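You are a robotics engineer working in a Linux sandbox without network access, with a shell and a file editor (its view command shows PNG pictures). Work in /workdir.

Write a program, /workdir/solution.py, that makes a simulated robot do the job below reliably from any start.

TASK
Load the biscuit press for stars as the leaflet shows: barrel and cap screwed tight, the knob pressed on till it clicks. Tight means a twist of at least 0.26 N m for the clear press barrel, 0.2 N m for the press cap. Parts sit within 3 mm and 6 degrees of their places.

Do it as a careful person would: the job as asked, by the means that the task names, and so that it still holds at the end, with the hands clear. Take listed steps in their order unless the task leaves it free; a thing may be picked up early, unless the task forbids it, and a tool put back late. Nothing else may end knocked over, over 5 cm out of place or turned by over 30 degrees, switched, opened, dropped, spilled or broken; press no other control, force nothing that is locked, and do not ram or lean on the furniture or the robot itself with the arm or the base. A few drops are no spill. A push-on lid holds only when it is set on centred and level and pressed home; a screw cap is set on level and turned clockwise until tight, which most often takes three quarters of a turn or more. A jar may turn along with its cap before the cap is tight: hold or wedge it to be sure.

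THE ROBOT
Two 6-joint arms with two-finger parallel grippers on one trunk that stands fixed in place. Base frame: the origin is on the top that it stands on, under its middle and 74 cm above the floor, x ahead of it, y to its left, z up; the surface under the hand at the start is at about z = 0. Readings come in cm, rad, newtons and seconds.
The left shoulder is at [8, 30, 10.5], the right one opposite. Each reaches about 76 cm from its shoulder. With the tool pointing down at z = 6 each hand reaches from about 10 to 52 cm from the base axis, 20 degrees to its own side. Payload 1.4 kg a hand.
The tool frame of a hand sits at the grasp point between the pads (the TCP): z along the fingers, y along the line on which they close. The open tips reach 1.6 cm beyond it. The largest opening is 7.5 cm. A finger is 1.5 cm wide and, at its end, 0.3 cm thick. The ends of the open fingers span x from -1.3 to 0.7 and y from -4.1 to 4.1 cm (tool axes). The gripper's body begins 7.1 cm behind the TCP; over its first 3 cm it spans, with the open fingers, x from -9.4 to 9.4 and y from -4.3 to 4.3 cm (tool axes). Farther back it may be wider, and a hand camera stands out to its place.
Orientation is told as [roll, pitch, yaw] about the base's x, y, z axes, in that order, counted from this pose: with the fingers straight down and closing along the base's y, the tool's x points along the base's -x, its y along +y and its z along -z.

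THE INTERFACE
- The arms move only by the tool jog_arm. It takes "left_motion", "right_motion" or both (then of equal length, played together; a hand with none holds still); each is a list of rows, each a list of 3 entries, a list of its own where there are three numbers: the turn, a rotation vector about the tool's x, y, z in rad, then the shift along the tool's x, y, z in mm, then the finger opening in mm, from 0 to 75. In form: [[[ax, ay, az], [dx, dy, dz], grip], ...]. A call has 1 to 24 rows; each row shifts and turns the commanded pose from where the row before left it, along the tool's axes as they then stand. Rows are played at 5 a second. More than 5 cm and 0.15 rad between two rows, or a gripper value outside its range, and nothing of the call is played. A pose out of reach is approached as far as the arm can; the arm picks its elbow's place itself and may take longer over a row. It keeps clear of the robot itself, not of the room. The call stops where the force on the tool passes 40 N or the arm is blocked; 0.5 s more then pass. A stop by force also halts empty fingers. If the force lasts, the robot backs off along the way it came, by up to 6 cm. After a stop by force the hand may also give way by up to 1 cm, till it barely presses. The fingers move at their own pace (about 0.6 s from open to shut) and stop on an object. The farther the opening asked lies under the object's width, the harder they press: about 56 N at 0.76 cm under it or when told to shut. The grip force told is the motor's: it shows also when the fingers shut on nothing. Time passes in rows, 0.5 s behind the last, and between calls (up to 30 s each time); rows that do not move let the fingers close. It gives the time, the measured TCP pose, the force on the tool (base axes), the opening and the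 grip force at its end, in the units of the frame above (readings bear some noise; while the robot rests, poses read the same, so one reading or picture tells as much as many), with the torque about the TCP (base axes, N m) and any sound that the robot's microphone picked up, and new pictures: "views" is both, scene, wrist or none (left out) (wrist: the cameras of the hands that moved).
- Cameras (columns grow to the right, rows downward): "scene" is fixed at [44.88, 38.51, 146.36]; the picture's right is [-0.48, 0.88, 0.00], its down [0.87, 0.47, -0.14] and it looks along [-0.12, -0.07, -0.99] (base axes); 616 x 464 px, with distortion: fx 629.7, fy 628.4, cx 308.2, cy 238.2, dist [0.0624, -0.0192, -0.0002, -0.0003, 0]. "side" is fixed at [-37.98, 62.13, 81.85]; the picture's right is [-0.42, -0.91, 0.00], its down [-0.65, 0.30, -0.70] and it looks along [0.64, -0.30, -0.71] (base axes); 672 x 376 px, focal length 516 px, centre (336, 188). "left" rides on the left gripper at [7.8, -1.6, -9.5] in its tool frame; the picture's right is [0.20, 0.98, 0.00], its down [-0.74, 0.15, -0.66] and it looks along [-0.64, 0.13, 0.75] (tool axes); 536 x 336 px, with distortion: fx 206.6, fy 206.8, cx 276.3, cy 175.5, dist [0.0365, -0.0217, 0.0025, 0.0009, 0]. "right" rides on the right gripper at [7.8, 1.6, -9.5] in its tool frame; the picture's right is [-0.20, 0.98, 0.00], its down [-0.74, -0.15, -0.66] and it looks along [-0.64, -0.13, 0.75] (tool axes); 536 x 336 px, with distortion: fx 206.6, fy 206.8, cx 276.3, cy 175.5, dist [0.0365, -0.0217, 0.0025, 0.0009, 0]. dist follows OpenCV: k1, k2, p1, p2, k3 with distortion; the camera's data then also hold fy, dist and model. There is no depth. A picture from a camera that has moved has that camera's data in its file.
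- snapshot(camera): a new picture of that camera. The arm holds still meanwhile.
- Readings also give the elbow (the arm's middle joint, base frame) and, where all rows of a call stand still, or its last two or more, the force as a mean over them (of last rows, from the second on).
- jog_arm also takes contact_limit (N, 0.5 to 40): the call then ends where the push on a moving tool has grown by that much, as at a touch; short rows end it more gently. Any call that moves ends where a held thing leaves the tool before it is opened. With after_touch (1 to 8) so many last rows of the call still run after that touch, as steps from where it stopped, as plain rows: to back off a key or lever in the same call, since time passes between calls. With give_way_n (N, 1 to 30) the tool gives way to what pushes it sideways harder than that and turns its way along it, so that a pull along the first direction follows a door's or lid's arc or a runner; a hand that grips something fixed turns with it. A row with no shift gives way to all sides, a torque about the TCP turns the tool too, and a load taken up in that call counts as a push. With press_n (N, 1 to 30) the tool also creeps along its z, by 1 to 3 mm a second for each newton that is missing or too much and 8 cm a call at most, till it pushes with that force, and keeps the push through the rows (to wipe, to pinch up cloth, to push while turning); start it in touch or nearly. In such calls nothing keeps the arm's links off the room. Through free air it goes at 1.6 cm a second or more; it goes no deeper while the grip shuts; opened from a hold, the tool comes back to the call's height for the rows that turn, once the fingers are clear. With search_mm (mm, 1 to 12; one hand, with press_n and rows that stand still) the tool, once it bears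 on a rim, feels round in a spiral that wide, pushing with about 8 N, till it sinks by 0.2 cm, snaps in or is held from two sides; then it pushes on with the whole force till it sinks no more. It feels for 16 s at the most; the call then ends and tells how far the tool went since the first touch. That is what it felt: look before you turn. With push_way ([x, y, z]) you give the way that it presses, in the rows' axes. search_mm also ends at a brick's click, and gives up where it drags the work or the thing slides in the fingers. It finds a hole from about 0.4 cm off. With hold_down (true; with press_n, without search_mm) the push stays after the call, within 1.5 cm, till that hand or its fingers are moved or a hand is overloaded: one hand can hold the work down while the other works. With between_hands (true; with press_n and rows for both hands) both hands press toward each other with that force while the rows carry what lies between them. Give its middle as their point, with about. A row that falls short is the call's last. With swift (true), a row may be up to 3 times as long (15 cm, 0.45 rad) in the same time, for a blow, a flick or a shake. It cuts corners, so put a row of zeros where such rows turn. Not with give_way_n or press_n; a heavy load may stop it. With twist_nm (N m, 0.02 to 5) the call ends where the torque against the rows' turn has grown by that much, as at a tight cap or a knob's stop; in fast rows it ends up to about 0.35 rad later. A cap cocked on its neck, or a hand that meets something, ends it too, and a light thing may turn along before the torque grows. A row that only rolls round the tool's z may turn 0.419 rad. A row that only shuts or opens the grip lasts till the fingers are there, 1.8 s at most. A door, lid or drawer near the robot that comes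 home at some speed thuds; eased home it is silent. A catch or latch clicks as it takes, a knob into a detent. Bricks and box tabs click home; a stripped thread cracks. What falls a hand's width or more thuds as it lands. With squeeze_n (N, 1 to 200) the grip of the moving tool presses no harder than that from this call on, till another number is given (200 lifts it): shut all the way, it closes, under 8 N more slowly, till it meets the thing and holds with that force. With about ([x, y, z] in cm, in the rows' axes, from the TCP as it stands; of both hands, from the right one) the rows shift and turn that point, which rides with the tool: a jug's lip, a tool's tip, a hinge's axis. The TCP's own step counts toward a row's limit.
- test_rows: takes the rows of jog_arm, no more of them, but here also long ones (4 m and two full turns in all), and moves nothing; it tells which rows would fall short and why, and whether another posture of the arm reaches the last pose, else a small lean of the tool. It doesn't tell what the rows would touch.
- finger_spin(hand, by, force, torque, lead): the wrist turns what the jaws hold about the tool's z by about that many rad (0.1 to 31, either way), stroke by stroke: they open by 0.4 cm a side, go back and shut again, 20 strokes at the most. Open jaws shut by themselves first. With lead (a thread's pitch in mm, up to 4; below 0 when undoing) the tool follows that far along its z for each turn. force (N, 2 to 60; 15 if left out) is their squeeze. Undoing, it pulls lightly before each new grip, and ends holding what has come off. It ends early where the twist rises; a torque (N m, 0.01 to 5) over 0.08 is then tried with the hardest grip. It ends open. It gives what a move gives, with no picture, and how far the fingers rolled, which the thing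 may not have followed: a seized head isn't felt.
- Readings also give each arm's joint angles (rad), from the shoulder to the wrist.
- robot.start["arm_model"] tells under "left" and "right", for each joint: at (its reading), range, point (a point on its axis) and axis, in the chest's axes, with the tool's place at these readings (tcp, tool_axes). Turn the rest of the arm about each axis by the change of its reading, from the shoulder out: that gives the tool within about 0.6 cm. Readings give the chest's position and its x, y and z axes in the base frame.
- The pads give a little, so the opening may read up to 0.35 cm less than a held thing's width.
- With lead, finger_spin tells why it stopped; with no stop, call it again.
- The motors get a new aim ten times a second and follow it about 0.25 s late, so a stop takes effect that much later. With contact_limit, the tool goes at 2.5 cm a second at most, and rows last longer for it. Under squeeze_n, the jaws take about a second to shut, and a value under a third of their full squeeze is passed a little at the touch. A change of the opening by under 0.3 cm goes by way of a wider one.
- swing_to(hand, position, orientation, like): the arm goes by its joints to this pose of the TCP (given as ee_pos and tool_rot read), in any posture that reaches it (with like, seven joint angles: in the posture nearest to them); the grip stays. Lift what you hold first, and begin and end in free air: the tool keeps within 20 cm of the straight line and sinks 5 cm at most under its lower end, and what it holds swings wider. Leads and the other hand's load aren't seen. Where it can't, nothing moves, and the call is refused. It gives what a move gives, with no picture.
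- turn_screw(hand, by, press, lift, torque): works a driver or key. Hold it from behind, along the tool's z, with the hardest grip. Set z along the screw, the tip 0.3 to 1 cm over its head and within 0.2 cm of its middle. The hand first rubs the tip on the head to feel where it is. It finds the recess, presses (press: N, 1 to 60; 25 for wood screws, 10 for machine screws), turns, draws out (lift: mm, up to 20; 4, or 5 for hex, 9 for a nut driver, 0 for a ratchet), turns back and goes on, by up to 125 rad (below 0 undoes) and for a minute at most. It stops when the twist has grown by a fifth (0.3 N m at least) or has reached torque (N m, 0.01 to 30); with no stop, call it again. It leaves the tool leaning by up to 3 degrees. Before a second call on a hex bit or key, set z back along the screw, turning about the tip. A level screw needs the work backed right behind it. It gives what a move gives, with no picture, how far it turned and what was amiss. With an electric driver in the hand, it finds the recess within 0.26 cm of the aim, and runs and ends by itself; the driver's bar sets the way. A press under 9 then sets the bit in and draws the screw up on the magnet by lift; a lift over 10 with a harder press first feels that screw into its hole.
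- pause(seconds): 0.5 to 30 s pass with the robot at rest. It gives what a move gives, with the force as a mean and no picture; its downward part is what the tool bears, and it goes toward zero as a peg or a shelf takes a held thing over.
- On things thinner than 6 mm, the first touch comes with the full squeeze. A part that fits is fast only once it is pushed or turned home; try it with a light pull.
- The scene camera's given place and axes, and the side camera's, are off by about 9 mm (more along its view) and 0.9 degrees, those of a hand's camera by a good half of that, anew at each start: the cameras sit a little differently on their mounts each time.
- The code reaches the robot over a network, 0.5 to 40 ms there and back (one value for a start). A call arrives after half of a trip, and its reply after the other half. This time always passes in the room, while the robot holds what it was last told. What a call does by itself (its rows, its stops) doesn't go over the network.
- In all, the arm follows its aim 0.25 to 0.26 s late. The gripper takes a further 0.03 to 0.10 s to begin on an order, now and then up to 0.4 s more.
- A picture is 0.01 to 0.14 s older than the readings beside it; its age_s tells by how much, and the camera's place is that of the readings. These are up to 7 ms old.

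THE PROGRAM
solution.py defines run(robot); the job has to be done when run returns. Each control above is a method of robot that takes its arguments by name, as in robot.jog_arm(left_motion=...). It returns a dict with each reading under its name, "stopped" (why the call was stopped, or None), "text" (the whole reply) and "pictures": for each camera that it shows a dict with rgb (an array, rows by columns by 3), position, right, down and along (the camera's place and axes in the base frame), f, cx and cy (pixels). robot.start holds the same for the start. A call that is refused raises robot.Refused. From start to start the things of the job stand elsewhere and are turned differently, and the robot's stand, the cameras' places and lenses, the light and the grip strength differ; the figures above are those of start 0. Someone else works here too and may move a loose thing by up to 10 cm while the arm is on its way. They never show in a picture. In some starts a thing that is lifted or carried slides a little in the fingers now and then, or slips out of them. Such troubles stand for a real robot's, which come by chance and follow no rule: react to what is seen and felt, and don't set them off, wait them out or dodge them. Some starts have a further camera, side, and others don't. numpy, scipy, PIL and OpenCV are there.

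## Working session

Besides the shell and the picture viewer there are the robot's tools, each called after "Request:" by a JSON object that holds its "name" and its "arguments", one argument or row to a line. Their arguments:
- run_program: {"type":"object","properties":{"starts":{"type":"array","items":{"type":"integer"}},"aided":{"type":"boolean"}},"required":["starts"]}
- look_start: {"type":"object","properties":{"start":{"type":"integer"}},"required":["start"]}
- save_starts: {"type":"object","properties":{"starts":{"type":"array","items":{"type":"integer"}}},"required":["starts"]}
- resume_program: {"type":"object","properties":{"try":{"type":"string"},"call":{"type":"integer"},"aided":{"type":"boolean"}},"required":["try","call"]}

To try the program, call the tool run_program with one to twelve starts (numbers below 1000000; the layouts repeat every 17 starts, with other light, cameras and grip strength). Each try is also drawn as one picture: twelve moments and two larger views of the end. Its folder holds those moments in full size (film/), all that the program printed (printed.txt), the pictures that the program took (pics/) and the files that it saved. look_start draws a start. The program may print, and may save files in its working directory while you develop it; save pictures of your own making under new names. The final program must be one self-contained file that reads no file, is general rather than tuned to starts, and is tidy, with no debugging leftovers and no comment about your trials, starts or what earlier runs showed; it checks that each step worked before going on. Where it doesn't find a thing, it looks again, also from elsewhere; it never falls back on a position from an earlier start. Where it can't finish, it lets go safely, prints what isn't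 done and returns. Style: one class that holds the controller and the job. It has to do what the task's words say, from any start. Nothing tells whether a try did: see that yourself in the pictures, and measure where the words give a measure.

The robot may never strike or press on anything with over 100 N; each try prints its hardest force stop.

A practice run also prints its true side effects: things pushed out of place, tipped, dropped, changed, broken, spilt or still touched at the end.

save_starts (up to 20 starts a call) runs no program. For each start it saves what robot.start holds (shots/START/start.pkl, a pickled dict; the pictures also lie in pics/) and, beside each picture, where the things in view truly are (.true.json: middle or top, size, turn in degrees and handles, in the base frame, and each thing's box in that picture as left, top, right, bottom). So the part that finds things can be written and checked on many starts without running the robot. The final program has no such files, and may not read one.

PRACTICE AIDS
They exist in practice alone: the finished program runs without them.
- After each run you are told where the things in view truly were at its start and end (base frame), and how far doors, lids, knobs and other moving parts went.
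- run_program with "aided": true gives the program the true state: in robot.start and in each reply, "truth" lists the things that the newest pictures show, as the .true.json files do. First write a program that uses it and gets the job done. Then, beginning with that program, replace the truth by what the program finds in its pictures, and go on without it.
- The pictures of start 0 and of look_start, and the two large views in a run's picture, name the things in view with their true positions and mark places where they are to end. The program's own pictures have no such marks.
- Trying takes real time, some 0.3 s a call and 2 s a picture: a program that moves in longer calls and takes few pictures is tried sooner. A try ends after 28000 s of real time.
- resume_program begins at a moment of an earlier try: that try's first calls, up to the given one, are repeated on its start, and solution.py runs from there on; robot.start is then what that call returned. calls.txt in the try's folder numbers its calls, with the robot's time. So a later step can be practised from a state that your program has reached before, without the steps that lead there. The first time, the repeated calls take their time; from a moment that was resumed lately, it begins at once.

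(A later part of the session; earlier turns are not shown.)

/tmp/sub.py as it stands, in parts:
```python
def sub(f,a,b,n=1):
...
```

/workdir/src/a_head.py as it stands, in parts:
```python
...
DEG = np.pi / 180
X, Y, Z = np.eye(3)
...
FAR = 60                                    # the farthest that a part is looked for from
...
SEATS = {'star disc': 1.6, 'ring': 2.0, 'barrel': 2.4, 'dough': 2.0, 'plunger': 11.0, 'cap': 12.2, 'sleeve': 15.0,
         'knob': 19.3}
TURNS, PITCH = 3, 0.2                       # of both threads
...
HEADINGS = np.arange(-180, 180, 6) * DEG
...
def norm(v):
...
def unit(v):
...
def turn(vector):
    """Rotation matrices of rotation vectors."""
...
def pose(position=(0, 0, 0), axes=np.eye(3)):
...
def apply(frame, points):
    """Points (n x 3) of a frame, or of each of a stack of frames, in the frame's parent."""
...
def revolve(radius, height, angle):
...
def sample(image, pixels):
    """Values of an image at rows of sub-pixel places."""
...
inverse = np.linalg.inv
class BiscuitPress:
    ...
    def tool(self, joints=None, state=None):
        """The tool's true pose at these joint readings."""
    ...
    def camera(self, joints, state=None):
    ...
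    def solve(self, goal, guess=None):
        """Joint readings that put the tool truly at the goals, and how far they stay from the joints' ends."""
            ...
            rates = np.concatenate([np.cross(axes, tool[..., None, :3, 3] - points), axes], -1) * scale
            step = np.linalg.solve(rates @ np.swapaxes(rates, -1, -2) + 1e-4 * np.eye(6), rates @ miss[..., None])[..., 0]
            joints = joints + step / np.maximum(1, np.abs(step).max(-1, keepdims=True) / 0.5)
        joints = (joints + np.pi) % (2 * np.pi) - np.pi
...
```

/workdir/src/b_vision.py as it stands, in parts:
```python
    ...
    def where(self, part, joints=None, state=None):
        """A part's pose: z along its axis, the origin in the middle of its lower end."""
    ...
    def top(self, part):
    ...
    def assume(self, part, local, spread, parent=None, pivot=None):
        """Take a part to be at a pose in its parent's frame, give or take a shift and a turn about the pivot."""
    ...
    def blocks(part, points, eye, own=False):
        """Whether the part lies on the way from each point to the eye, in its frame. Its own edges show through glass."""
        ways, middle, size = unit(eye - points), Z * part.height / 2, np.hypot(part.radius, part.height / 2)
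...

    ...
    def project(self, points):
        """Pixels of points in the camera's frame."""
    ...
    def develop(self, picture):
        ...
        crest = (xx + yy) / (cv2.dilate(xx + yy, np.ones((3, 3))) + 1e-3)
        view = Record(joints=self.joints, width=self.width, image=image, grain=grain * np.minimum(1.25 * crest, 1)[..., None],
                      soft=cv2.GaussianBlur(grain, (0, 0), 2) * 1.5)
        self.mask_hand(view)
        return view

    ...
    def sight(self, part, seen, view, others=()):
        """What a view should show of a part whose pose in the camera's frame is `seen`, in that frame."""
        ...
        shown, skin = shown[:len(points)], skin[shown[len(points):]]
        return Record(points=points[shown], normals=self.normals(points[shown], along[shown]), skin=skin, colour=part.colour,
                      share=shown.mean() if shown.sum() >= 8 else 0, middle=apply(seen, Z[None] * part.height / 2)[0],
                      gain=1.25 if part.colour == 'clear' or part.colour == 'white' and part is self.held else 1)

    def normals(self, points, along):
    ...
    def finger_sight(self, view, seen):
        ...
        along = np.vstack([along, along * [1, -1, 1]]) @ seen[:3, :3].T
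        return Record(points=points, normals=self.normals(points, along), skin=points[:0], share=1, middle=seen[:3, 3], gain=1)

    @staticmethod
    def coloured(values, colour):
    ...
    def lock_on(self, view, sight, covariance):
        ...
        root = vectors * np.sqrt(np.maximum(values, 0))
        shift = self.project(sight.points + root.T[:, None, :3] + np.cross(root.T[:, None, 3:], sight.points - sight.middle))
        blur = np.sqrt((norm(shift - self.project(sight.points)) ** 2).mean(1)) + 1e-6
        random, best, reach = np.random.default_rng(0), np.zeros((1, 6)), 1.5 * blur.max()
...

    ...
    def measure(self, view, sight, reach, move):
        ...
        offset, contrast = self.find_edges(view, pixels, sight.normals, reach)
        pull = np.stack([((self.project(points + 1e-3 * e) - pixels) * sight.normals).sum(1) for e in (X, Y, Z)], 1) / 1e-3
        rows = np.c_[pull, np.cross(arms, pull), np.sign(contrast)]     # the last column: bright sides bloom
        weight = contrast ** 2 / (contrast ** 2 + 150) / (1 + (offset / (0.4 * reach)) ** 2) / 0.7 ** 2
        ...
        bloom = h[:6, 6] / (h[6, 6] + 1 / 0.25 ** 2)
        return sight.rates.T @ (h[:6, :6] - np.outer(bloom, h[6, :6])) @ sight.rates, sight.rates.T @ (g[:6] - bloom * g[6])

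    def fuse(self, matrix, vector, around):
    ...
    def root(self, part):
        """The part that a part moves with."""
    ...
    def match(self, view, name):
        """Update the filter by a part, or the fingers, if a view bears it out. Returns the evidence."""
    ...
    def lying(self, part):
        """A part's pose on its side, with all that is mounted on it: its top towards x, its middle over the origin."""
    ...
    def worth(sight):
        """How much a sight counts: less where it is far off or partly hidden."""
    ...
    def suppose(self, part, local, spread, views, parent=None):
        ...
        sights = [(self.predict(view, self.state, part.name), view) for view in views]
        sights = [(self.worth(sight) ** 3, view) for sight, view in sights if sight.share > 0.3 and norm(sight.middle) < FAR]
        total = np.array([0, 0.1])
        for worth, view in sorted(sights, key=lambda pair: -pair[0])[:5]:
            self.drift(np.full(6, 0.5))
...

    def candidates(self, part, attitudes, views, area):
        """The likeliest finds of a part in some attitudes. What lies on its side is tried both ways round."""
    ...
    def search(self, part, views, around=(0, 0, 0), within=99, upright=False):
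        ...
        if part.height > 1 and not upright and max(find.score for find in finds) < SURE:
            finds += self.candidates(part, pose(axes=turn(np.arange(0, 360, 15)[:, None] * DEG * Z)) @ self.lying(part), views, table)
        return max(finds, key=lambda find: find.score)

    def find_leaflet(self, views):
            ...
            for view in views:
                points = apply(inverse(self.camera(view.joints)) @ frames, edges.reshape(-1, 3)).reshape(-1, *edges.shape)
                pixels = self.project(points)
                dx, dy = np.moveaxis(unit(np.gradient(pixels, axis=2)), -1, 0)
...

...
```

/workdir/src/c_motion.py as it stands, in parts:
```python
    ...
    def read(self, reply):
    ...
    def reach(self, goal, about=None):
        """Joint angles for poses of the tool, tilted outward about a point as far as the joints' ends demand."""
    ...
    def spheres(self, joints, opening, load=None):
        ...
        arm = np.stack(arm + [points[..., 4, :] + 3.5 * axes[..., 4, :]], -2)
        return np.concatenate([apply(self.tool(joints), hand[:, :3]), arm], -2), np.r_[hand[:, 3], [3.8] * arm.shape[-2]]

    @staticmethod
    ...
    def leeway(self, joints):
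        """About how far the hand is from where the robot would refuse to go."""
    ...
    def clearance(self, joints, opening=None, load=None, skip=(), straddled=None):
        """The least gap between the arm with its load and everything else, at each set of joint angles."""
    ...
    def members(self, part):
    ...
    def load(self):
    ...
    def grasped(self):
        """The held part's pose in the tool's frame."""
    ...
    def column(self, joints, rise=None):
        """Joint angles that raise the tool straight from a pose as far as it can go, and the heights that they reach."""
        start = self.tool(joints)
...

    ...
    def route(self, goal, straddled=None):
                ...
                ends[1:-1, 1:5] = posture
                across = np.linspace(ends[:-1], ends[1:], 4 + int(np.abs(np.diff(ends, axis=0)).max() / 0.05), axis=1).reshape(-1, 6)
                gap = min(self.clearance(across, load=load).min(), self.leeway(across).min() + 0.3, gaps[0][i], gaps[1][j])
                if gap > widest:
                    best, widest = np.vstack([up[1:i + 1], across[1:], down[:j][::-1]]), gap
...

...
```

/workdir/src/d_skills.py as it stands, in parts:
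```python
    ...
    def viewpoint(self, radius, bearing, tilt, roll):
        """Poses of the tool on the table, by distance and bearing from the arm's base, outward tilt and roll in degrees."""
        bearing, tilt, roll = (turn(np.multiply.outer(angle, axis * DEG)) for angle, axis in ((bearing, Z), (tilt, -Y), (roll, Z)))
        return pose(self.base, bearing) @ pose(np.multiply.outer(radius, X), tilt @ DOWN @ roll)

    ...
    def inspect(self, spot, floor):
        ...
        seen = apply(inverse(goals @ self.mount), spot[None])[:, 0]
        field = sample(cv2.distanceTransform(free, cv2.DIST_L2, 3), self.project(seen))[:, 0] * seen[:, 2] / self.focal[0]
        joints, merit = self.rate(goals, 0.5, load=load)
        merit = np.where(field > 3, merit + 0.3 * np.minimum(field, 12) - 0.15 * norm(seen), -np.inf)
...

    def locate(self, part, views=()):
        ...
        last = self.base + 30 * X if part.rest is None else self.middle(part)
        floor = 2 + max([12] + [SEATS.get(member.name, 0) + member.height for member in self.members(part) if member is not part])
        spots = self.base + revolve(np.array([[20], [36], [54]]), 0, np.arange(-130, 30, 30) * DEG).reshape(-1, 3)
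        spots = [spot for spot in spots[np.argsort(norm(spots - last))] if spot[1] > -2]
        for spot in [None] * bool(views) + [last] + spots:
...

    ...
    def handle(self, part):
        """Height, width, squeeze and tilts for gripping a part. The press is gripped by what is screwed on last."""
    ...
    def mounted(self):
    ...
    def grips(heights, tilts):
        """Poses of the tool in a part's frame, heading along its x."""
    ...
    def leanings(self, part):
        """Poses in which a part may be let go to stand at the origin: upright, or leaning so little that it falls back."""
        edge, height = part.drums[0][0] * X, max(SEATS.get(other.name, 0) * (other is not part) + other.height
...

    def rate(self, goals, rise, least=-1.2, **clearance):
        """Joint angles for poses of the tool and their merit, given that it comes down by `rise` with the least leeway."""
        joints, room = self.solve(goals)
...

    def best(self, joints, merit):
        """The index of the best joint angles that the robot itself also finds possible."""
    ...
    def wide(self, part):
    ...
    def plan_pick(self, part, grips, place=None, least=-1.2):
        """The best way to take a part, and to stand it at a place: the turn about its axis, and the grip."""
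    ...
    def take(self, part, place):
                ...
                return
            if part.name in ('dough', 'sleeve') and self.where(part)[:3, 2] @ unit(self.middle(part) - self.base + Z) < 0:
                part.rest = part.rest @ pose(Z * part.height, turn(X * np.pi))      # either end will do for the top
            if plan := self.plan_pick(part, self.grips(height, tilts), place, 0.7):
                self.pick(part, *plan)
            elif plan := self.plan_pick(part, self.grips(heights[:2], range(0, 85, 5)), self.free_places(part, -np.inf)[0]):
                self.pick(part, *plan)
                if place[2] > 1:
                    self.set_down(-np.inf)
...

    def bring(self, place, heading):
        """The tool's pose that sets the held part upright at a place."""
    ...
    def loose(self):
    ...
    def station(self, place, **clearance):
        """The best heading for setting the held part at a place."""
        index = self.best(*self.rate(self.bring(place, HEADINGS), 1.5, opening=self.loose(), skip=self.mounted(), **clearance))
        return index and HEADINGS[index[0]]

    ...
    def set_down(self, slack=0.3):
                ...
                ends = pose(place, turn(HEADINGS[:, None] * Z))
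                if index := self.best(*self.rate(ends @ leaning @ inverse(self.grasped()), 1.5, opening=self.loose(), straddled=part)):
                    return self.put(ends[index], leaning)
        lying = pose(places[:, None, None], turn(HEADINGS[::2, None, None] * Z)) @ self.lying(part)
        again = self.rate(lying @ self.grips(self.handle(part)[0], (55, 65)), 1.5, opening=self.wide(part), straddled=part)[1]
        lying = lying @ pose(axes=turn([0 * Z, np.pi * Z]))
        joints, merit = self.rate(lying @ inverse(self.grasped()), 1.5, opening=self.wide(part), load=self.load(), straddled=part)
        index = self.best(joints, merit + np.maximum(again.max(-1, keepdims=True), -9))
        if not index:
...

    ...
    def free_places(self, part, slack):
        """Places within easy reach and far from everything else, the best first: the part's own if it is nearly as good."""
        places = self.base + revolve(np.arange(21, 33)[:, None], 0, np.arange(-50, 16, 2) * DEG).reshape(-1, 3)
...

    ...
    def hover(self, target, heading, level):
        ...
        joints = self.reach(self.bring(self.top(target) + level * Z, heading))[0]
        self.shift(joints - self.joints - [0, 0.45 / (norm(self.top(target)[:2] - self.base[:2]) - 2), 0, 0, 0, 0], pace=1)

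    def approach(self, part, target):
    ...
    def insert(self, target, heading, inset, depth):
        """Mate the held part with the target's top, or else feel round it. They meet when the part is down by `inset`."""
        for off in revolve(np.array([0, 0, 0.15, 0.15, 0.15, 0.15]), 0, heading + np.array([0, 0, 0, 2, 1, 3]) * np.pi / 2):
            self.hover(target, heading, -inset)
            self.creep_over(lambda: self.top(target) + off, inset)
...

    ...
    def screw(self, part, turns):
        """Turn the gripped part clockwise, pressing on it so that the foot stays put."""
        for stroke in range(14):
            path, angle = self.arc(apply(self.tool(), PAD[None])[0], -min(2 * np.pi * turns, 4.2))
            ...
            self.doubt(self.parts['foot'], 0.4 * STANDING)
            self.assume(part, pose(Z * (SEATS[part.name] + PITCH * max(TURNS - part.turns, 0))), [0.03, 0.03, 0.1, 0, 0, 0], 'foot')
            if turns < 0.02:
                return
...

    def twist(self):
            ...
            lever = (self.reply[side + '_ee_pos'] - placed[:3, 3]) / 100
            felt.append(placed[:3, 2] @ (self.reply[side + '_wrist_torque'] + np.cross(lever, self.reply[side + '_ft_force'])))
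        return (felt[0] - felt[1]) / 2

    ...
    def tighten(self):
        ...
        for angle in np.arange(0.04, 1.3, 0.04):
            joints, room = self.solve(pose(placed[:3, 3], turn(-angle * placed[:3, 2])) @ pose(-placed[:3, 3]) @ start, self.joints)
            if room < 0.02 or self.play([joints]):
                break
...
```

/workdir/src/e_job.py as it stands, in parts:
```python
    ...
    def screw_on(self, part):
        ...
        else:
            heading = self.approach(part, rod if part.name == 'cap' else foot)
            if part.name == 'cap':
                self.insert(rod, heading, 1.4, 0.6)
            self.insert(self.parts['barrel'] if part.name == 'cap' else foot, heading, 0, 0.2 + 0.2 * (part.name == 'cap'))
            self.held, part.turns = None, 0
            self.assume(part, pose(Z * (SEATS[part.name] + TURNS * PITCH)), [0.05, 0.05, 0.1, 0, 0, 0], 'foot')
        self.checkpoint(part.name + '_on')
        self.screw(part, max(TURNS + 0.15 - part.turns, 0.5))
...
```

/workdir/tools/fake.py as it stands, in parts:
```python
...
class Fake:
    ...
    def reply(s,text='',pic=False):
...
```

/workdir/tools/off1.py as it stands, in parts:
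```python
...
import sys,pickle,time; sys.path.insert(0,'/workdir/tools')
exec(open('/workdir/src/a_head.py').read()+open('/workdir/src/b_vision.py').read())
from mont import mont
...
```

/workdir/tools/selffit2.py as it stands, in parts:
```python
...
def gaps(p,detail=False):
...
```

```bash
cd /workdir; cat > /tmp/e2.py <<'E'
exec(open('/tmp/sub.py').read())
sub('a_head.py','''            step = np.linalg.solve(rates @ np.swapaxes(rates, -1, -2) + 1e-4 * np.eye(6), rates @ miss[..., None])[..., 0]
''','''            damped = rates @ np.swapaxes(rates, -1, -2) + 1e-4 * np.eye(6)
            step = np.linalg.solve(damped, rates @ miss[..., None])[..., 0]
''')
sub('b_vision.py','"""Whether the part lies on the way from each point to the eye, in its frame. Its own edges show through glass."""','"""Whether the part lies between each point and the eye, in its frame. Its own edges show through glass."""')
sub('b_vision.py','''        view = Record(joints=self.joints, width=self.width, image=image, grain=grain * np.minimum(1.25 * crest, 1)[..., None],
                      soft=cv2.GaussianBlur(grain, (0, 0), 2) * 1.5)
''','''        view = Record(joints=self.joints, width=self.width, image=image, soft=cv2.GaussianBlur(grain, (0, 0), 2) * 1.5,
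                      grain=grain * np.minimum(1.25 * crest, 1)[..., None])
''')
sub('b_vision.py','''        return Record(points=points[shown], normals=self.normals(points[shown], along[shown]), skin=skin, colour=part.colour,
                      share=shown.mean() if shown.sum() >= 8 else 0, middle=apply(seen, Z[None] * part.height / 2)[0],
                      gain=1.25 if part.colour == 'clear' or part.colour == 'white' and part is self.held else 1)
''','''        faint = part.colour == 'clear' or part.colour == 'white' and part is self.held
        return Record(points=points[shown], normals=self.normals(points[shown], along[shown]), skin=skin,
                      share=shown.mean() if shown.sum() >= 8 else 0, middle=apply(seen, Z[None] * part.height / 2)[0],
                      colour=part.colour, gain=1.25 if faint else 1)
''')
sub('b_vision.py','''        return Record(points=points, normals=self.normals(points, along), skin=points[:0], share=1, middle=seen[:3, 3], gain=1)
''','''        return Record(points=points, normals=self.normals(points, along), skin=points[:0], share=1,
                      middle=seen[:3, 3], gain=1)
''')
sub('b_vision.py','''        shift = self.project(sight.points + root.T[:, None, :3] + np.cross(root.T[:, None, 3:], sight.points - sight.middle))
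''','''        moves = root.T[:, None]
        shift = self.project(sight.points + moves[..., :3] + np.cross(moves[..., 3:], sight.points - sight.middle))
''')
sub('b_vision.py','''        pull = np.stack([((self.project(points + 1e-3 * e) - pixels) * sight.normals).sum(1) for e in (X, Y, Z)], 1) / 1e-3
''','''        pull = np.stack([((self.project(points + 1e-3 * axis) - pixels) * sight.normals).sum(1)
                         for axis in (X, Y, Z)], 1) / 1e-3
''')
sub('b_vision.py','''        return sight.rates.T @ (h[:6, :6] - np.outer(bloom, h[6, :6])) @ sight.rates, sight.rates.T @ (g[:6] - bloom * g[6])
''','''        h, g = h[:6, :6] - np.outer(bloom, h[6, :6]), g[:6] - bloom * g[6]
        return sight.rates.T @ h @ sight.rates, sight.rates.T @ g
''')
sub('b_vision.py','''        sights = [(self.worth(sight) ** 3, view) for sight, view in sights if sight.share > 0.3 and norm(sight.middle) < FAR]
''','''        sights = [(self.worth(sight) ** 3, view) for sight, view in sights
                  if sight.share > 0.3 and norm(sight.middle) < FAR]
''')
sub('b_vision.py','''            finds += self.candidates(part, pose(axes=turn(np.arange(0, 360, 15)[:, None] * DEG * Z)) @ self.lying(part), views, table)
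''','''            spins = pose(axes=turn(np.arange(0, 360, 15)[:, None] * DEG * Z))
            finds += self.candidates(part, spins @ self.lying(part), views, table)
''')
sub('b_vision.py','''                points = apply(inverse(self.camera(view.joints)) @ frames, edges.reshape(-1, 3)).reshape(-1, *edges.shape)
''','''                seen = inverse(self.camera(view.joints)) @ frames
                points = apply(seen, edges.reshape(-1, 3)).reshape(-1, *edges.shape)
''')
sub('c_motion.py','''        return np.concatenate([apply(self.tool(joints), hand[:, :3]), arm], -2), np.r_[hand[:, 3], [3.8] * arm.shape[-2]]
''','''        centres = np.concatenate([apply(self.tool(joints), hand[:, :3]), arm], -2)
        return centres, np.r_[hand[:, 3], [3.8] * arm.shape[-2]]
''')
sub('c_motion.py','"""Joint angles that raise the tool straight from a pose as far as it can go, and the heights that they reach."""','"""Joint angles that raise the tool straight from a pose as far as it can go, and their heights."""')
sub('c_motion.py','''                across = np.linspace(ends[:-1], ends[1:], 4 + int(np.abs(np.diff(ends, axis=0)).max() / 0.05), axis=1).reshape(-1, 6)
                gap = min(self.clearance(across, load=load).min(), self.leeway(across).min() + 0.3, gaps[0][i], gaps[1][j])
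''','''                count = 4 + int(np.abs(np.diff(ends, axis=0)).max() / 0.05)
                across = np.linspace(ends[:-1], ends[1:], count, axis=1).reshape(-1, 6)
                gap = min(self.clearance(across, load=load).min(), self.leeway(across).min() + 0.3,
                          gaps[0][i], gaps[1][j])
''')
sub('d_skills.py','''        """Poses of the tool on the table, by distance and bearing from the arm's base, outward tilt and roll in degrees."""
        bearing, tilt, roll = (turn(np.multiply.outer(angle, axis * DEG)) for angle, axis in ((bearing, Z), (tilt, -Y), (roll, Z)))
''','''        """Poses of the tool on the table: distance and bearing from the arm's base, outward tilt and roll (degrees)."""
        bearing, tilt, roll = (turn(np.multiply.outer(angle, axis * DEG))
                               for angle, axis in ((bearing, Z), (tilt, -Y), (roll, Z)))
''')
sub('d_skills.py','''        field = sample(cv2.distanceTransform(free, cv2.DIST_L2, 3), self.project(seen))[:, 0] * seen[:, 2] / self.focal[0]
''','''        margin = sample(cv2.distanceTransform(free, cv2.DIST_L2, 3), self.project(seen))[:, 0]
        field = margin * seen[:, 2] / self.focal[0]
''')
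sub('d_skills.py','''        floor = 2 + max([12] + [SEATS.get(member.name, 0) + member.height for member in self.members(part) if member is not part])
''','''        floor = 2 + max([12] + [SEATS.get(member.name, 0) + member.height
                                for member in self.members(part) if member is not part])
''')
sub('d_skills.py','"""Poses in which a part may be let go to stand at the origin: upright, or leaning so little that it falls back."""','"""Poses in which to let a part go to stand at the origin: upright, or leaning so little that it falls back."""')
sub('d_skills.py','"""Joint angles for poses of the tool and their merit, given that it comes down by `rise` with the least leeway."""','"""Joint angles for poses of the tool, and their merit if it comes down by `rise` with the `least` leeway."""')
sub('d_skills.py','''            if part.name in ('dough', 'sleeve') and self.where(part)[:3, 2] @ unit(self.middle(part) - self.base + Z) < 0:
''','''            outward = unit(self.middle(part) - self.base + Z)
            if part.name in ('dough', 'sleeve') and self.where(part)[:3, 2] @ outward < 0:
''')
sub('d_skills.py','''            elif plan := self.plan_pick(part, self.grips(heights[:2], range(0, 85, 5)), self.free_places(part, -np.inf)[0]):
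''','''            elif plan := self.plan_pick(part, self.grips(heights[:2], range(0, 85, 5)),
                                        self.free_places(part, -np.inf)[0]):
''')
sub('d_skills.py','''        index = self.best(*self.rate(self.bring(place, HEADINGS), 1.5, opening=self.loose(), skip=self.mounted(), **clearance))
''','''        goals = self.bring(place, HEADINGS)
        index = self.best(*self.rate(goals, 1.5, opening=self.loose(), skip=self.mounted(), **clearance))
''')
sub('d_skills.py','''                if index := self.best(*self.rate(ends @ leaning @ inverse(self.grasped()), 1.5, opening=self.loose(), straddled=part)):
''','''                goals = ends @ leaning @ inverse(self.grasped())
                if index := self.best(*self.rate(goals, 1.5, opening=self.loose(), straddled=part)):
''')
sub('d_skills.py','''        again = self.rate(lying @ self.grips(self.handle(part)[0], (55, 65)), 1.5, opening=self.wide(part), straddled=part)[1]
''','''        goals = lying @ self.grips(self.handle(part)[0], (55, 65))
        again = self.rate(goals, 1.5, opening=self.wide(part), straddled=part)[1]
''')
sub('d_skills.py','''        joints, merit = self.rate(lying @ inverse(self.grasped()), 1.5, opening=self.wide(part), load=self.load(), straddled=part)
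''','''        goals = lying @ inverse(self.grasped())
        joints, merit = self.rate(goals, 1.5, opening=self.wide(part), load=self.load(), straddled=part)
''')
sub('d_skills.py','''"""Places within easy reach and far from everything else, the best first: the part's own if it is nearly as good."""''','''"""Places in easy reach and far from all else, the best first: the part's own if it is nearly as good."""''')
sub('d_skills.py','''        self.shift(joints - self.joints - [0, 0.45 / (norm(self.top(target)[:2] - self.base[:2]) - 2), 0, 0, 0, 0], pace=1)
''','''        lever = norm(self.top(target)[:2] - self.base[:2]) - 2
        self.shift(joints - self.joints - [0, 0.45 / lever, 0, 0, 0, 0], pace=1)
''')
sub('d_skills.py','''        """Mate the held part with the target's top, or else feel round it. They meet when the part is down by `inset`."""
        for off in revolve(np.array([0, 0, 0.15, 0.15, 0.15, 0.15]), 0, heading + np.array([0, 0, 0, 2, 1, 3]) * np.pi / 2):
''','''        """Mate the held part with the target's top, or else feel round it. They meet once it is down by `inset`."""
        distances, quarters = np.array([[0, 0, 0.15, 0.15, 0.15, 0.15], [0, 0, 0, 2, 1, 3]])
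        for off in revolve(distances, 0, heading + quarters * np.pi / 2):
''')
sub('d_skills.py','''            self.assume(part, pose(Z * (SEATS[part.name] + PITCH * max(TURNS - part.turns, 0))), [0.03, 0.03, 0.1, 0, 0, 0], 'foot')
''','''            level = SEATS[part.name] + PITCH * max(TURNS - part.turns, 0)
            self.assume(part, pose(Z * level), [0.03, 0.03, 0.1, 0, 0, 0], 'foot')
''')
sub('d_skills.py','''            felt.append(placed[:3, 2] @ (self.reply[side + '_wrist_torque'] + np.cross(lever, self.reply[side + '_ft_force'])))
''','''            torque = self.reply[side + '_wrist_torque'] + np.cross(lever, self.reply[side + '_ft_force'])
            felt.append(placed[:3, 2] @ torque)
''')
sub('d_skills.py','''            joints, room = self.solve(pose(placed[:3, 3], turn(-angle * placed[:3, 2])) @ pose(-placed[:3, 3]) @ start, self.joints)
''','''            goal = pose(placed[:3, 3], turn(-angle * placed[:3, 2])) @ pose(-placed[:3, 3]) @ start
            joints, room = self.solve(goal, self.joints)
''')
sub('e_job.py','''            heading = self.approach(part, rod if part.name == 'cap' else foot)
            if part.name == 'cap':
                self.insert(rod, heading, 1.4, 0.6)
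            self.insert(self.parts['barrel'] if part.name == 'cap' else foot, heading, 0, 0.2 + 0.2 * (part.name == 'cap'))
''','''            heading = self.approach(part, rod if part.name == 'cap' else foot)
            if part.name == 'cap':
                self.insert(rod, heading, 1.4, 0.6)
                self.insert(self.parts['barrel'], heading, 0, 0.4)
            else:
                self.insert(foot, heading, 0, 0.2)
''')
E
python3 /tmp/e2.py; awk 'length>120{print FILENAME":"FNR":"length": "$0}' src/*.py
cat > final.py <<'E'
import glob,re,ast
parts=[open(f).read().strip('\n') for f in sorted(glob.glob('/workdir/src/[a-z]_*.py'))]
s='\n\n'.join(parts)+'\n'
s=''.join(l for l in s.splitlines(True) if not re.match(r'\s*self\.(note|tested|checkpoint)\(',l))
t=ast.parse(s)
open('/workdir/solution.py','w').write(s)
names=[n.id for n in ast.walk(t) if isinstance(n,ast.Name) and isinstance(n.ctx,ast.Load)]+[n.attr for n in ast.walk(t) if isinstance(n,ast.Attribute) and isinstance(n.ctx,ast.Load)]
for n in ast.walk(t):
    if isinstance(n,ast.FunctionDef):
        if n.name not in names and n.name not in('run','__init__'): print('unused function',n.name)
        loads={m.id for m in ast.walk(n) if isinstance(m,ast.Name) and isinstance(m.ctx,ast.Load)}
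        for m in ast.walk(n):
            if isinstance(m,ast.Name) and isinstance(m.ctx,ast.Store) and m.id not in loads and m.id!='_': print('unused local',n.name,m.id)
        for a in n.args.args:
            if a.arg not in loads and a.arg!='self': print('unused arg',n.name,a.arg)
for n in t.body:
    if isinstance(n,ast.Assign):
        for m in ast.walk(n.targets[0]):
            if isinstance(m,ast.Name) and m.id not in names: print('unused const',m.id)
defined={n.name for n in ast.walk(t) if isinstance(n,ast.FunctionDef)}|{n.attr for n in ast.walk(t) if isinstance(n,ast.Attribute) and isinstance(n.ctx,ast.Store)}
for n in ast.walk(t):
    if isinstance(n,ast.Attribute) and isinstance(n.value,ast.Name) and n.value.id=='self':
        if n.attr not in defined: print('undefined',n.attr)
        if n.attr not in names: print('unused attr',n.attr)
print(len(s.splitlines()),'lines')
E
python3 final.py; grep -n "note\|tested\|checkpoint\|open(\|truth" solution.py; ./par.sh tools/fake.py 0 1 2 7 2>&1 | tail -30
```

```text
unused local screw stroke
1631 lines
The barrel is tight, by a twist of 0.56 N m.
The cap is tight, by a twist of 0.56 N m.
The knob has clicked.
The press is loaded for stars.
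1 318 129 24 464 14 [31.36 17.88] q3 0.52 fo10 st0 ri0 ba16 do55 do22 pl22 ca21 sl24 kn0 kn26 
The barrel is tight, by a twist of 0.56 N m.
The cap is tight, by a twist of 0.56 N m.
The knob has clicked.
The press is loaded for stars.
0 318 129 24 468 17 [31.36 17.88] q3 0.91 fo10 st0 ri0 ba100@5.4 ba65 ba16 do26 pl22 ca24 sl24 kn30 
The barrel is tight, by a twist of 0.56 N m.
The cap is tight, by a twist of 0.56 N m.
The knob has clicked.
The press is loaded for stars.
2 306 122 22 449 13 [31.36 17.88] q3 0.59 fo10 st0 ri0 ba16 do55 do22 pl22 ca24 sl24 kn26 
The barrel is tight, by a twist of 0.56 N m.
The cap is tight, by a twist of 0.56 N m.
The knob has clicked.
The press is loaded for stars.
7 295 115 20 437 11 [23.99  8.55] q3 0.53 fo30 st0 ri0 ba16 do38 pl22 ca24 sl24 kn26 
```

```bash
cd /workdir; sed -i 's/for stroke in range(14)/for _ in range(14)/' src/d_skills.py; python3 final.py; cp solution.py /tmp/final_v1.py
```

```text
1631 lines
```

Request:
{"name": "run_program", "arguments": {
  "starts": [204,205,206,207,208,209,210,211,212,213],
  "aided": false
}}

```text
start 204: the program ran to its end; ended at 729 s after 458 calls; force stops 0; side effects: none; picture: runs/035_start204/film.png
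truly, at the start (base frame, cm): press foot middle [26.4, 36.1, 1.6], turned 14.0 degrees; star disc middle [47.5, 19.7, 2.0], turned 177.0 degrees; sealing ring middle [48.4, 34.5, 2.0], turned 177.0 degrees; roll of chilled dough middle [34.8, 15.5, 4.5], turned -32.0 degrees; plunger middle [27.8, 16.4, 5.0], turned 177.0 degrees; brass stop sleeve middle [10.4, 14.2, 1.1], turned -22.0 degrees; clear press barrel middle [-5.9, 12.7, 2.5], turned 130.0 degrees; press cap middle [37.8, 39.5, 1.4], turned 106.0 degrees; palm knob middle [20.7, 12.6, 1.7], turned 85.0 degrees; clover disc middle [47.9, 27.1, 2.0], turned 177.0 degrees; disc rest middle [47.7, 23.4, 0.9], turned 87.0 degrees; ribbon disc middle [47.1, 12.3, 2.0], turned 177.0 degrees; dough dish middle [58.0, 15.5, 0.5], turned -180.0 degrees; leaflet middle [27.4, -7.1, 13.3], turned 177.0 degrees
truly, at the end (base frame, cm): press foot middle [30.1, 31.5, 1.6], turned -72.0 degrees; star disc middle [30.2, 31.5, 1.8], turned 151.0 degrees; sealing ring middle [30.1, 31.4, 2.2], turned 59.0 degrees; roll of chilled dough middle [30.0, 31.5, 6.5], turned -142.0 degrees; plunger middle [30.0, 31.4, 15.9], turned 72.0 degrees; brass stop sleeve middle [30.0, 31.5, 16.1], turned 25.0 degrees; clear press barrel middle [30.1, 31.5, 7.9], turned -159.0 degrees; press cap middle [30.1, 31.5, 13.6], turned -28.0 degrees; palm knob middle [30.0, 31.4, 21.0], turned 127.0 degrees; leaflet middle [27.4, -7.1, 13.3], turned 177.0 degrees; ribbon disc middle [47.0, 12.3, 2.0], turned 177.0 degrees
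Trying the barrel again because the barrel is not where it was.
The barrel is tight, by a twist of 0.57 N m.
The cap is tight, by a twist of 0.60 N m.
The knob has clicked.
The press is loaded for stars.

start 205: the program ran to its end; ended at 685 s after 462 calls; force stops 0; side effects: none; picture: runs/035_start205/film.png
truly, at the start (base frame, cm): press foot middle [36.0, 27.3, 1.6], turned -130.0 degrees; star disc middle [50.0, 19.6, 2.0], turned 178.0 degrees; sealing ring middle [50.5, 34.3, 2.0], turned 178.0 degrees; roll of chilled dough middle [66.8, 1.9, 4.5], turned -164.0 degrees; plunger middle [24.8, 30.7, 5.0], turned -170.0 degrees; brass stop sleeve middle [33.3, 35.7, 1.1], turned -46.0 degrees; clear press barrel middle [21.7, 22.5, 5.5], turned -151.0 degrees; press cap middle [33.5, 8.9, 1.4], turned 53.0 degrees; palm knob middle [12.4, 18.6, 1.7], turned -52.0 degrees; clover disc middle [50.3, 26.9, 2.0], turned 178.0 degrees; disc rest middle [50.2, 23.3, 0.9], turned 88.0 degrees; leaflet middle [39.8, -13.1, 13.3], turned -168.0 degrees; ribbon disc middle [49.8, 12.2, 2.0], turned 178.0 degrees; dough dish middle [63.0, 15.5, 0.5], turned -180.0 degrees
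truly, at the end (base frame, cm): press foot middle [27.4, 19.9, 1.6], turned -164.0 degrees; star disc middle [27.4, 19.9, 1.8], turned -114.0 degrees; sealing ring middle [27.4, 20.0, 2.2], turned 138.0 degrees; roll of chilled dough middle [27.4, 20.0, 6.5], turned -125.0 degrees; plunger middle [27.3, 20.0, 15.9], turned -174.0 degrees; brass stop sleeve middle [27.3, 20.0, 16.1], turned -90.0 degrees; clear press barrel middle [27.4, 19.9, 7.9], turned -129.0 degrees; press cap middle [27.4, 19.9, 13.6], turned 117.0 degrees; palm knob middle [27.3, 20.0, 21.0], turned -50.0 degrees; leaflet middle [39.8, -13.1, 13.3], turned -168.0 degrees; ribbon disc middle [49.6, 12.2, 2.0], turned 178.0 degrees
The barrel is tight, by a twist of 0.56 N m.
The cap is tight, by a twist of 0.56 N m.
Trying the sleeve again because the sleeve is not where it was.
The knob has clicked.
The press is loaded for stars.

start 206: the program ran to its end; ended at 667 s after 410 calls; force stops 0; side effects: none; picture: runs/035_start206/film.png
truly, at the start (base frame, cm): press foot middle [34.9, 27.2, 1.6], turned 87.0 degrees; star disc middle [50.5, 20.2, 2.0], turned 177.0 degrees; sealing ring middle [51.2, 35.0, 2.0], turned 177.0 degrees; roll of chilled dough middle [67.6, 6.9, 4.5], turned 87.0 degrees; plunger middle [16.2, 17.6, 5.0], turned 37.0 degrees; brass stop sleeve middle [26.8, 31.3, 1.1], turned 95.0 degrees; clear press barrel middle [31.7, 16.3, 5.5], turned -22.0 degrees; press cap middle [20.6, 38.2, 1.4], turned 57.0 degrees; palm knob middle [26.0, 8.0, 1.7], turned -10.0 degrees; clover disc middle [50.8, 27.6, 2.0], turned 177.0 degrees; disc rest middle [50.7, 23.9, 0.9], turned 87.0 degrees; leaflet middle [33.2, -10.0, 13.3], turned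 -170.0 degrees; ribbon disc middle [50.2, 12.8, 2.0], turned 177.0 degrees; dough dish middle [63.0, 15.5, 0.5], turned -180.0 degrees
truly, at the end (base frame, cm): press foot middle [29.7, 19.3, 1.6], turned -40.0 degrees; star disc middle [29.7, 19.3, 1.8], turned 141.0 degrees; sealing ring middle [29.6, 19.3, 2.2], turned -25.0 degrees; roll of chilled dough middle [29.6, 19.3, 6.5], turned 93.0 degrees; plunger middle [29.6, 19.3, 15.9], turned 61.0 degrees; brass stop sleeve middle [29.7, 19.4, 16.1], turned 54.0 degrees; clear press barrel middle [29.7, 19.3, 7.9], turned -135.0 degrees; press cap middle [29.7, 19.3, 13.6], turned -14.0 degrees; palm knob middle [29.6, 19.3, 21.0], turned -10.0 degrees; leaflet middle [33.2, -10.0, 13.3], turned -170.0 degrees
The barrel is tight, by a twist of 0.55 N m.
The cap is tight, by a twist of 0.67 N m.
Trying the sleeve again because the sleeve is not where it was.
The knob has clicked.
The press is loaded for stars.

start 207: the program ran to its end; ended at 912 s after 591 calls; force stops 0; side effects: none; picture: runs/035_start207/film.png
truly, at the start (base frame, cm): press foot middle [30.0, 12.9, 1.6], turned -160.0 degrees; star disc middle [50.6, 18.0, 2.0], turned 175.0 degrees; sealing ring middle [51.9, 32.7, 2.0], turned 175.0 degrees; roll of chilled dough middle [60.0, 32.7, 4.5], turned 75.0 degrees; plunger middle [18.0, 36.5, 5.0], turned 176.0 degrees; brass stop sleeve middle [15.1, 22.8, 1.1], turned -166.0 degrees; clear press barrel middle [35.5, 30.4, 5.5], turned -6.0 degrees; press cap middle [7.6, 16.1, 1.4], turned 8.0 degrees; palm knob middle [21.6, 28.2, 1.7], turned -177.0 degrees; clover disc middle [51.2, 25.4, 2.0], turned 175.0 degrees; disc rest middle [50.9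, 21.7, 0.9], turned 85.0 degrees; leaflet middle [44.6, -9.7, 13.3], turned -170.0 degrees; ribbon disc middle [49.9, 10.6, 2.0], turned 175.0 degrees; dough dish middle [63.0, 15.5, 0.5], turned -180.0 degrees
truly, at the end (base frame, cm): press foot middle [26.0, 10.8, 1.6], turned 62.0 degrees; star disc middle [26.0, 10.9, 1.8], turned 90.0 degrees; sealing ring middle [25.9, 10.8, 2.2], turned -114.0 degrees; roll of chilled dough middle [26.1, 10.8, 6.5], turned -89.0 degrees; plunger middle [26.0, 10.9, 15.9], turned -32.0 degrees; brass stop sleeve middle [32.8, 35.6, 1.0], turned -7.0 degrees; clear press barrel middle [26.0, 10.8, 7.9], turned 168.0 degrees; press cap middle [26.0, 10.8, 13.6], turned -77.0 degrees; palm knob middle [26.0, 10.9, 21.0], turned 35.0 degrees; leaflet middle [44.6, -9.7, 13.3], turned -170.0 degrees; ribbon disc middle [49.9, 10.6, 2.0], turned 175.0 degrees; clover disc middle [51.3, 24.9, 2.0], turned 177.0 degrees; disc rest middle [50.9, 21.7, 0.9], turned 85.0 degrees
The barrel is tight, by a twist of 0.60 N m.
The cap is tight, by a twist of 0.63 N m.
Trying the sleeve again because the sleeve slipped out of the fingers.
Trying the knob again because the foot is not where it was.
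Trying the knob again because the knob is not where it was.
The knob has clicked.
The press is loaded for stars.

start 208: the program ran to its end; ended at 722 s after 472 calls; force stops 0; side effects: none; picture: runs/035_start208/film.png
truly, at the start (base frame, cm): press foot middle [20.4, 35.2, 1.6], turned 88.0 degrees; star disc middle [51.9, 19.1, 2.0], turned 176.0 degrees; sealing ring middle [53.0, 33.9, 2.0], turned 176.0 degrees; roll of chilled dough middle [41.5, 16.5, 4.5], turned -117.0 degrees; plunger middle [42.2, 24.7, 5.0], turned 39.0 degrees; brass stop sleeve middle [32.8, 6.6, 1.1], turned 170.0 degrees; clear press barrel middle [27.0, 13.2, 5.5], turned 164.0 degrees; press cap middle [26.8, 24.5, 1.4], turned 2.0 degrees; palm knob middle [11.4, 11.5, 1.7], turned 38.0 degrees; clover disc middle [52.5, 26.5, 2.0], turned 176.0 degrees; disc rest middle [52.2, 22.8, 0.9], turned 86.0 degrees; leaflet middle [32.9, -9.0, 13.3], turned 177.0 degrees; ribbon disc middle [51.4, 11.8, 2.0], turned 176.0 degrees; dough dish middle [63.0, 15.5, 0.5], turned -180.0 degrees
truly, at the end (base frame, cm): press foot middle [29.0, 19.2, 1.6], turned -98.0 degrees; star disc middle [29.0, 19.2, 1.8], turned -59.0 degrees; sealing ring middle [28.9, 19.2, 2.2], turned 156.0 degrees; roll of chilled dough middle [28.9, 19.3, 6.5], turned 152.0 degrees; plunger middle [28.9, 19.2, 15.9], turned -65.0 degrees; brass stop sleeve middle [28.9, 19.2, 16.1], turned -178.0 degrees; clear press barrel middle [29.0, 19.2, 7.9], turned 43.0 degrees; press cap middle [29.0, 19.2, 13.6], turned -120.0 degrees; palm knob middle [28.9, 19.2, 21.0], turned 56.0 degrees; leaflet middle [32.9, -9.0, 13.3], turned 177.0 degrees
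The barrel is tight, by a twist of 0.57 N m.
The cap is tight, by a twist of 0.62 N m.
Trying the sleeve again because the sleeve is not where it was.
The knob has clicked.
The press is loaded for stars.

start 209: the program ran to its end; ended at 647 s after 452 calls; force stops 0; side effects: none; picture: runs/035_start209/film.png
truly, at the start (base frame, cm): press foot middle [29.1, 37.6, 1.6], turned -19.0 degrees; star disc middle [46.4, 20.7, 2.0], turned 179.0 degrees; sealing ring middle [46.5, 35.5, 2.0], turned 179.0 degrees; roll of chilled dough middle [36.1, 19.5, 4.5], turned -67.0 degrees; plunger middle [18.9, 38.1, 5.0], turned 103.0 degrees; brass stop sleeve middle [18.8, 2.3, 1.1], turned 173.0 degrees; clear press barrel middle [33.2, 27.1, 5.5], turned 100.0 degrees; press cap middle [6.1, 12.2, 1.4], turned 85.0 degrees; palm knob middle [26.3, 27.6, 1.7], turned -11.0 degrees; clover disc middle [46.4, 28.1, 2.0], turned 179.0 degrees; disc rest middle [46.4, 24.4, 0.9], turned 89.0 degrees; ribbon disc middle [46.3, 13.3, 2.0], turned 179.0 degrees; leaflet middle [45.1, -7.1, 13.3], turned -175.0 degrees; dough dish middle [63.0, 15.5, 0.5], turned -180.0 degrees
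truly, at the end (base frame, cm): press foot middle [26.6, 14.9, 1.6], turned -156.0 degrees; star disc middle [26.6, 14.9, 1.8], turned 145.0 degrees; sealing ring middle [26.6, 14.9, 2.2], turned 47.0 degrees; roll of chilled dough middle [26.6, 15.0, 6.5], turned -129.0 degrees; plunger middle [26.6, 14.9, 15.9], turned -33.0 degrees; brass stop sleeve middle [26.6, 15.0, 16.1], turned -164.0 degrees; clear press barrel middle [26.6, 14.9, 7.9], turned 37.0 degrees; press cap middle [26.6, 14.9, 13.6], turned 136.0 degrees; palm knob middle [26.6, 14.9, 21.0], turned -60.0 degrees; ribbon disc middle [46.5, 13.4, 2.0], turned -178.0 degrees; clover disc middle [46.1, 28.2, 2.0], turned -179.0 degrees; leaflet middle [45.1, -7.1, 13.3], turned -175.0 degrees; disc rest middle [46.1, 24.5, 0.9], turned 92.0 degrees
The barrel is tight, by a twist of 0.66 N m.
The cap is tight, by a twist of 0.58 N m.
The knob has clicked.
The press is loaded for stars.

start 210: the program ran to its end; ended at 639 s after 433 calls; force stops 0; side effects: none; picture: runs/035_start210/film.png
truly, at the start (base frame, cm): press foot middle [38.4, 34.1, 1.6], turned 83.0 degrees; star disc middle [50.9, 20.1, 2.0], turned -180.0 degrees; sealing ring middle [50.9, 34.9, 2.0], turned -180.0 degrees; roll of chilled dough middle [61.4, 25.9, 4.5], turned 16.0 degrees; plunger middle [13.6, 8.2, 5.0], turned 148.0 degrees; brass stop sleeve middle [11.7, 17.6, 1.1], turned 157.0 degrees; clear press barrel middle [28.7, 28.1, 5.5], turned 31.0 degrees; press cap middle [26.7, 14.3, 1.4], turned 159.0 degrees; palm knob middle [42.4, 17.7, 1.7], turned 78.0 degrees; clover disc middle [50.9, 27.5, 2.0], turned -180.0 degrees; disc rest middle [50.9, 23.8, 0.9], turned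 90.0 degrees; leaflet middle [45.6, -11.4, 13.3], turned -170.0 degrees; ribbon disc middle [50.9, 12.7, 2.0], turned -180.0 degrees; dough dish middle [63.0, 15.5, 0.5], turned -180.0 degrees
truly, at the end (base frame, cm): press foot middle [29.0, 19.3, 1.6], turned -73.0 degrees; star disc middle [29.0, 19.2, 1.8], turned 83.0 degrees; sealing ring middle [28.9, 19.3, 2.2], turned -50.0 degrees; roll of chilled dough middle [28.9, 19.4, 6.5], turned -129.0 degrees; plunger middle [28.9, 19.4, 15.9], turned 68.0 degrees; brass stop sleeve middle [29.0, 19.3, 16.1], turned 175.0 degrees; clear press barrel middle [29.0, 19.3, 7.9], turned -129.0 degrees; press cap middle [29.0, 19.3, 13.6], turned 46.0 degrees; palm knob middle [28.9, 19.4, 21.0], turned 96.0 degrees; leaflet middle [45.6, -11.4, 13.3], turned -170.0 degrees
The barrel is tight, by a twist of 0.61 N m.
The cap is tight, by a twist of 0.56 N m.
The knob has clicked.
The press is loaded for stars.

start 211: the program ran to its end; ended at 672 s after 468 calls; force stops 0; side effects: none; picture: runs/035_start211/film.png
truly, at the start (base frame, cm): press foot middle [60.4, 31.2, 1.6], turned -154.0 degrees; star disc middle [47.2, 17.9, 2.0], turned 179.0 degrees; sealing ring middle [47.6, 32.7, 2.0], turned 179.0 degrees; roll of chilled dough middle [58.9, 1.6, 4.5], turned -88.0 degrees; plunger middle [32.4, 20.4, 5.0], turned -56.0 degrees; brass stop sleeve middle [31.4, 26.6, 1.1], turned -21.0 degrees; clear press barrel middle [26.2, 3.1, 5.5], turned -21.0 degrees; press cap middle [23.4, 30.7, 1.4], turned 152.0 degrees; palm knob middle [24.2, 21.1, 1.7], turned -82.0 degrees; clover disc middle [47.4, 25.3, 2.0], turned 179.0 degrees; leaflet middle [39.0, -16.0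, 13.3], turned 169.0 degrees; disc rest middle [47.3, 21.6, 0.9], turned 89.0 degrees; ribbon disc middle [47.0, 10.5, 2.0], turned 179.0 degrees; dough dish middle [58.0, 10.5, 0.5], turned -180.0 degrees
truly, at the end (base frame, cm): press foot middle [23.3, 9.3, 1.6], turned -45.0 degrees; star disc middle [23.3, 9.2, 1.8], turned 28.0 degrees; sealing ring middle [23.3, 9.2, 2.2], turned -113.0 degrees; roll of chilled dough middle [23.3, 9.3, 6.5], turned 141.0 degrees; plunger middle [23.3, 9.4, 15.9], turned 174.0 degrees; brass stop sleeve middle [23.3, 9.3, 16.1], turned -61.0 degrees; clear press barrel middle [23.3, 9.3, 7.9], turned 143.0 degrees; press cap middle [23.3, 9.3, 13.6], turned 34.0 degrees; palm knob middle [23.3, 9.4, 21.0], turned -124.0 degrees; leaflet middle [39.0, -16.0, 13.3], turned 169.0 degrees
The barrel is tight, by a twist of 0.63 N m.
The cap is tight, by a twist of 0.62 N m.
The knob has clicked.
The press is loaded for stars.

start 212: the program ran to its end; ended at 917 s after 483 calls; force stops 0; side effects: dp knob on the floor; picture: runs/035_start212/film.png
truly, at the start (base frame, cm): press foot middle [30.6, 37.3, 1.6], turned -10.0 degrees; star disc middle [52.2, 16.1, 2.0], turned -179.0 degrees; sealing ring middle [52.0, 30.9, 2.0], turned -179.0 degrees; roll of chilled dough middle [42.0, 27.5, 4.5], turned 69.0 degrees; plunger middle [33.6, 15.5, 5.0], turned -92.0 degrees; brass stop sleeve middle [38.0, 33.5, 1.1], turned -52.0 degrees; clear press barrel middle [23.1, 24.0, 5.5], turned -167.0 degrees; press cap middle [33.7, 24.1, 1.4], turned -173.0 degrees; palm knob middle [22.2, 34.0, 1.7], turned -81.0 degrees; clover disc middle [52.1, 23.5, 2.0], turned -179.0 degrees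; disc rest middle [52.1, 19.8, 0.9], turned 91.0 degrees; leaflet middle [43.0, -10.6, 13.3], turned 167.0 degrees; ribbon disc middle [52.3, 8.7, 2.0], turned -179.0 degrees; dough dish middle [63.0, 15.5, 0.5], turned -180.0 degrees
truly, at the end (base frame, cm): press foot middle [28.8, 19.6, 1.6], turned -99.0 degrees; star disc middle [28.8, 19.5, 1.8], turned 14.0 degrees; sealing ring middle [28.8, 19.5, 2.2], turned -180.0 degrees; roll of chilled dough middle [28.7, 19.6, 6.5], turned 10.0 degrees; plunger middle [28.8, 19.6, 15.9], turned -122.0 degrees; brass stop sleeve middle [28.8, 19.5, 16.1], turned -88.0 degrees; clear press barrel middle [28.8, 19.6, 7.9], turned 132.0 degrees; press cap middle [28.8, 19.6, 13.6], turned 130.0 degrees; palm knob middle [19.4, 132.2, -72.2], turned -146.0 degrees; leaflet middle [43.0, -10.6, 13.3], turned 167.0 degrees
The barrel is tight, by a twist of 0.60 N m.
The cap is tight, by a twist of 0.61 N m.
Trying the knob again because the knob slipped out of the fingers.
Stopped because the foot is nowhere to be seen. Not done: knob.

start 213: the program ran to its end; ended at 619 s after 422 calls; force stops 0; side effects: none; picture: runs/035_start213/film.png
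truly, at the start (base frame, cm): press foot middle [27.3, 24.8, 1.6], turned -68.0 degrees; star disc middle [52.8, 18.3, 2.0], turned 180.0 degrees; sealing ring middle [52.8, 33.1, 2.0], turned 180.0 degrees; roll of chilled dough middle [42.9, 20.1, 4.5], turned 152.0 degrees; plunger middle [32.6, 11.1, 5.0], turned -121.0 degrees; brass stop sleeve middle [41.0, 11.2, 1.1], turned -69.0 degrees; clear press barrel middle [16.4, 23.6, 5.5], turned -30.0 degrees; press cap middle [32.0, 37.5, 1.4], turned 70.0 degrees; palm knob middle [3.8, 10.9, 1.7], turned -104.0 degrees; clover disc middle [52.8, 25.7, 2.0], turned 180.0 degrees; disc rest middle [52.8, 22.0, 0.9], turned 90.0 degrees; leaflet middle [42.8, -7.3, 13.3], turned 173.0 degrees; ribbon disc middle [52.8, 10.9, 2.0], turned 180.0 degrees; dough dish middle [63.0, 15.5, 0.5], turned 180.0 degrees
truly, at the end (base frame, cm): press foot middle [28.6, 19.4, 1.6], turned 160.0 degrees; star disc middle [28.6, 19.3, 1.8], turned 108.0 degrees; sealing ring middle [28.5, 19.4, 2.2], turned 61.0 degrees; roll of chilled dough middle [28.5, 19.5, 6.5], turned -8.0 degrees; plunger middle [28.5, 19.4, 15.9], turned 130.0 degrees; brass stop sleeve middle [28.5, 19.5, 16.1], turned -93.0 degrees; clear press barrel middle [28.6, 19.4, 7.9], turned -172.0 degrees; press cap middle [28.6, 19.4, 13.6], turned -97.0 degrees; palm knob middle [28.5, 19.4, 21.0], turned -44.0 degrees; leaflet middle [42.8, -7.3, 13.3], turned 173.0 degrees
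The barrel is tight, by a twist of 0.63 N m.
The cap is tight, by a twist of 0.67 N m.
The knob has clicked.
The press is loaded for stars.
```

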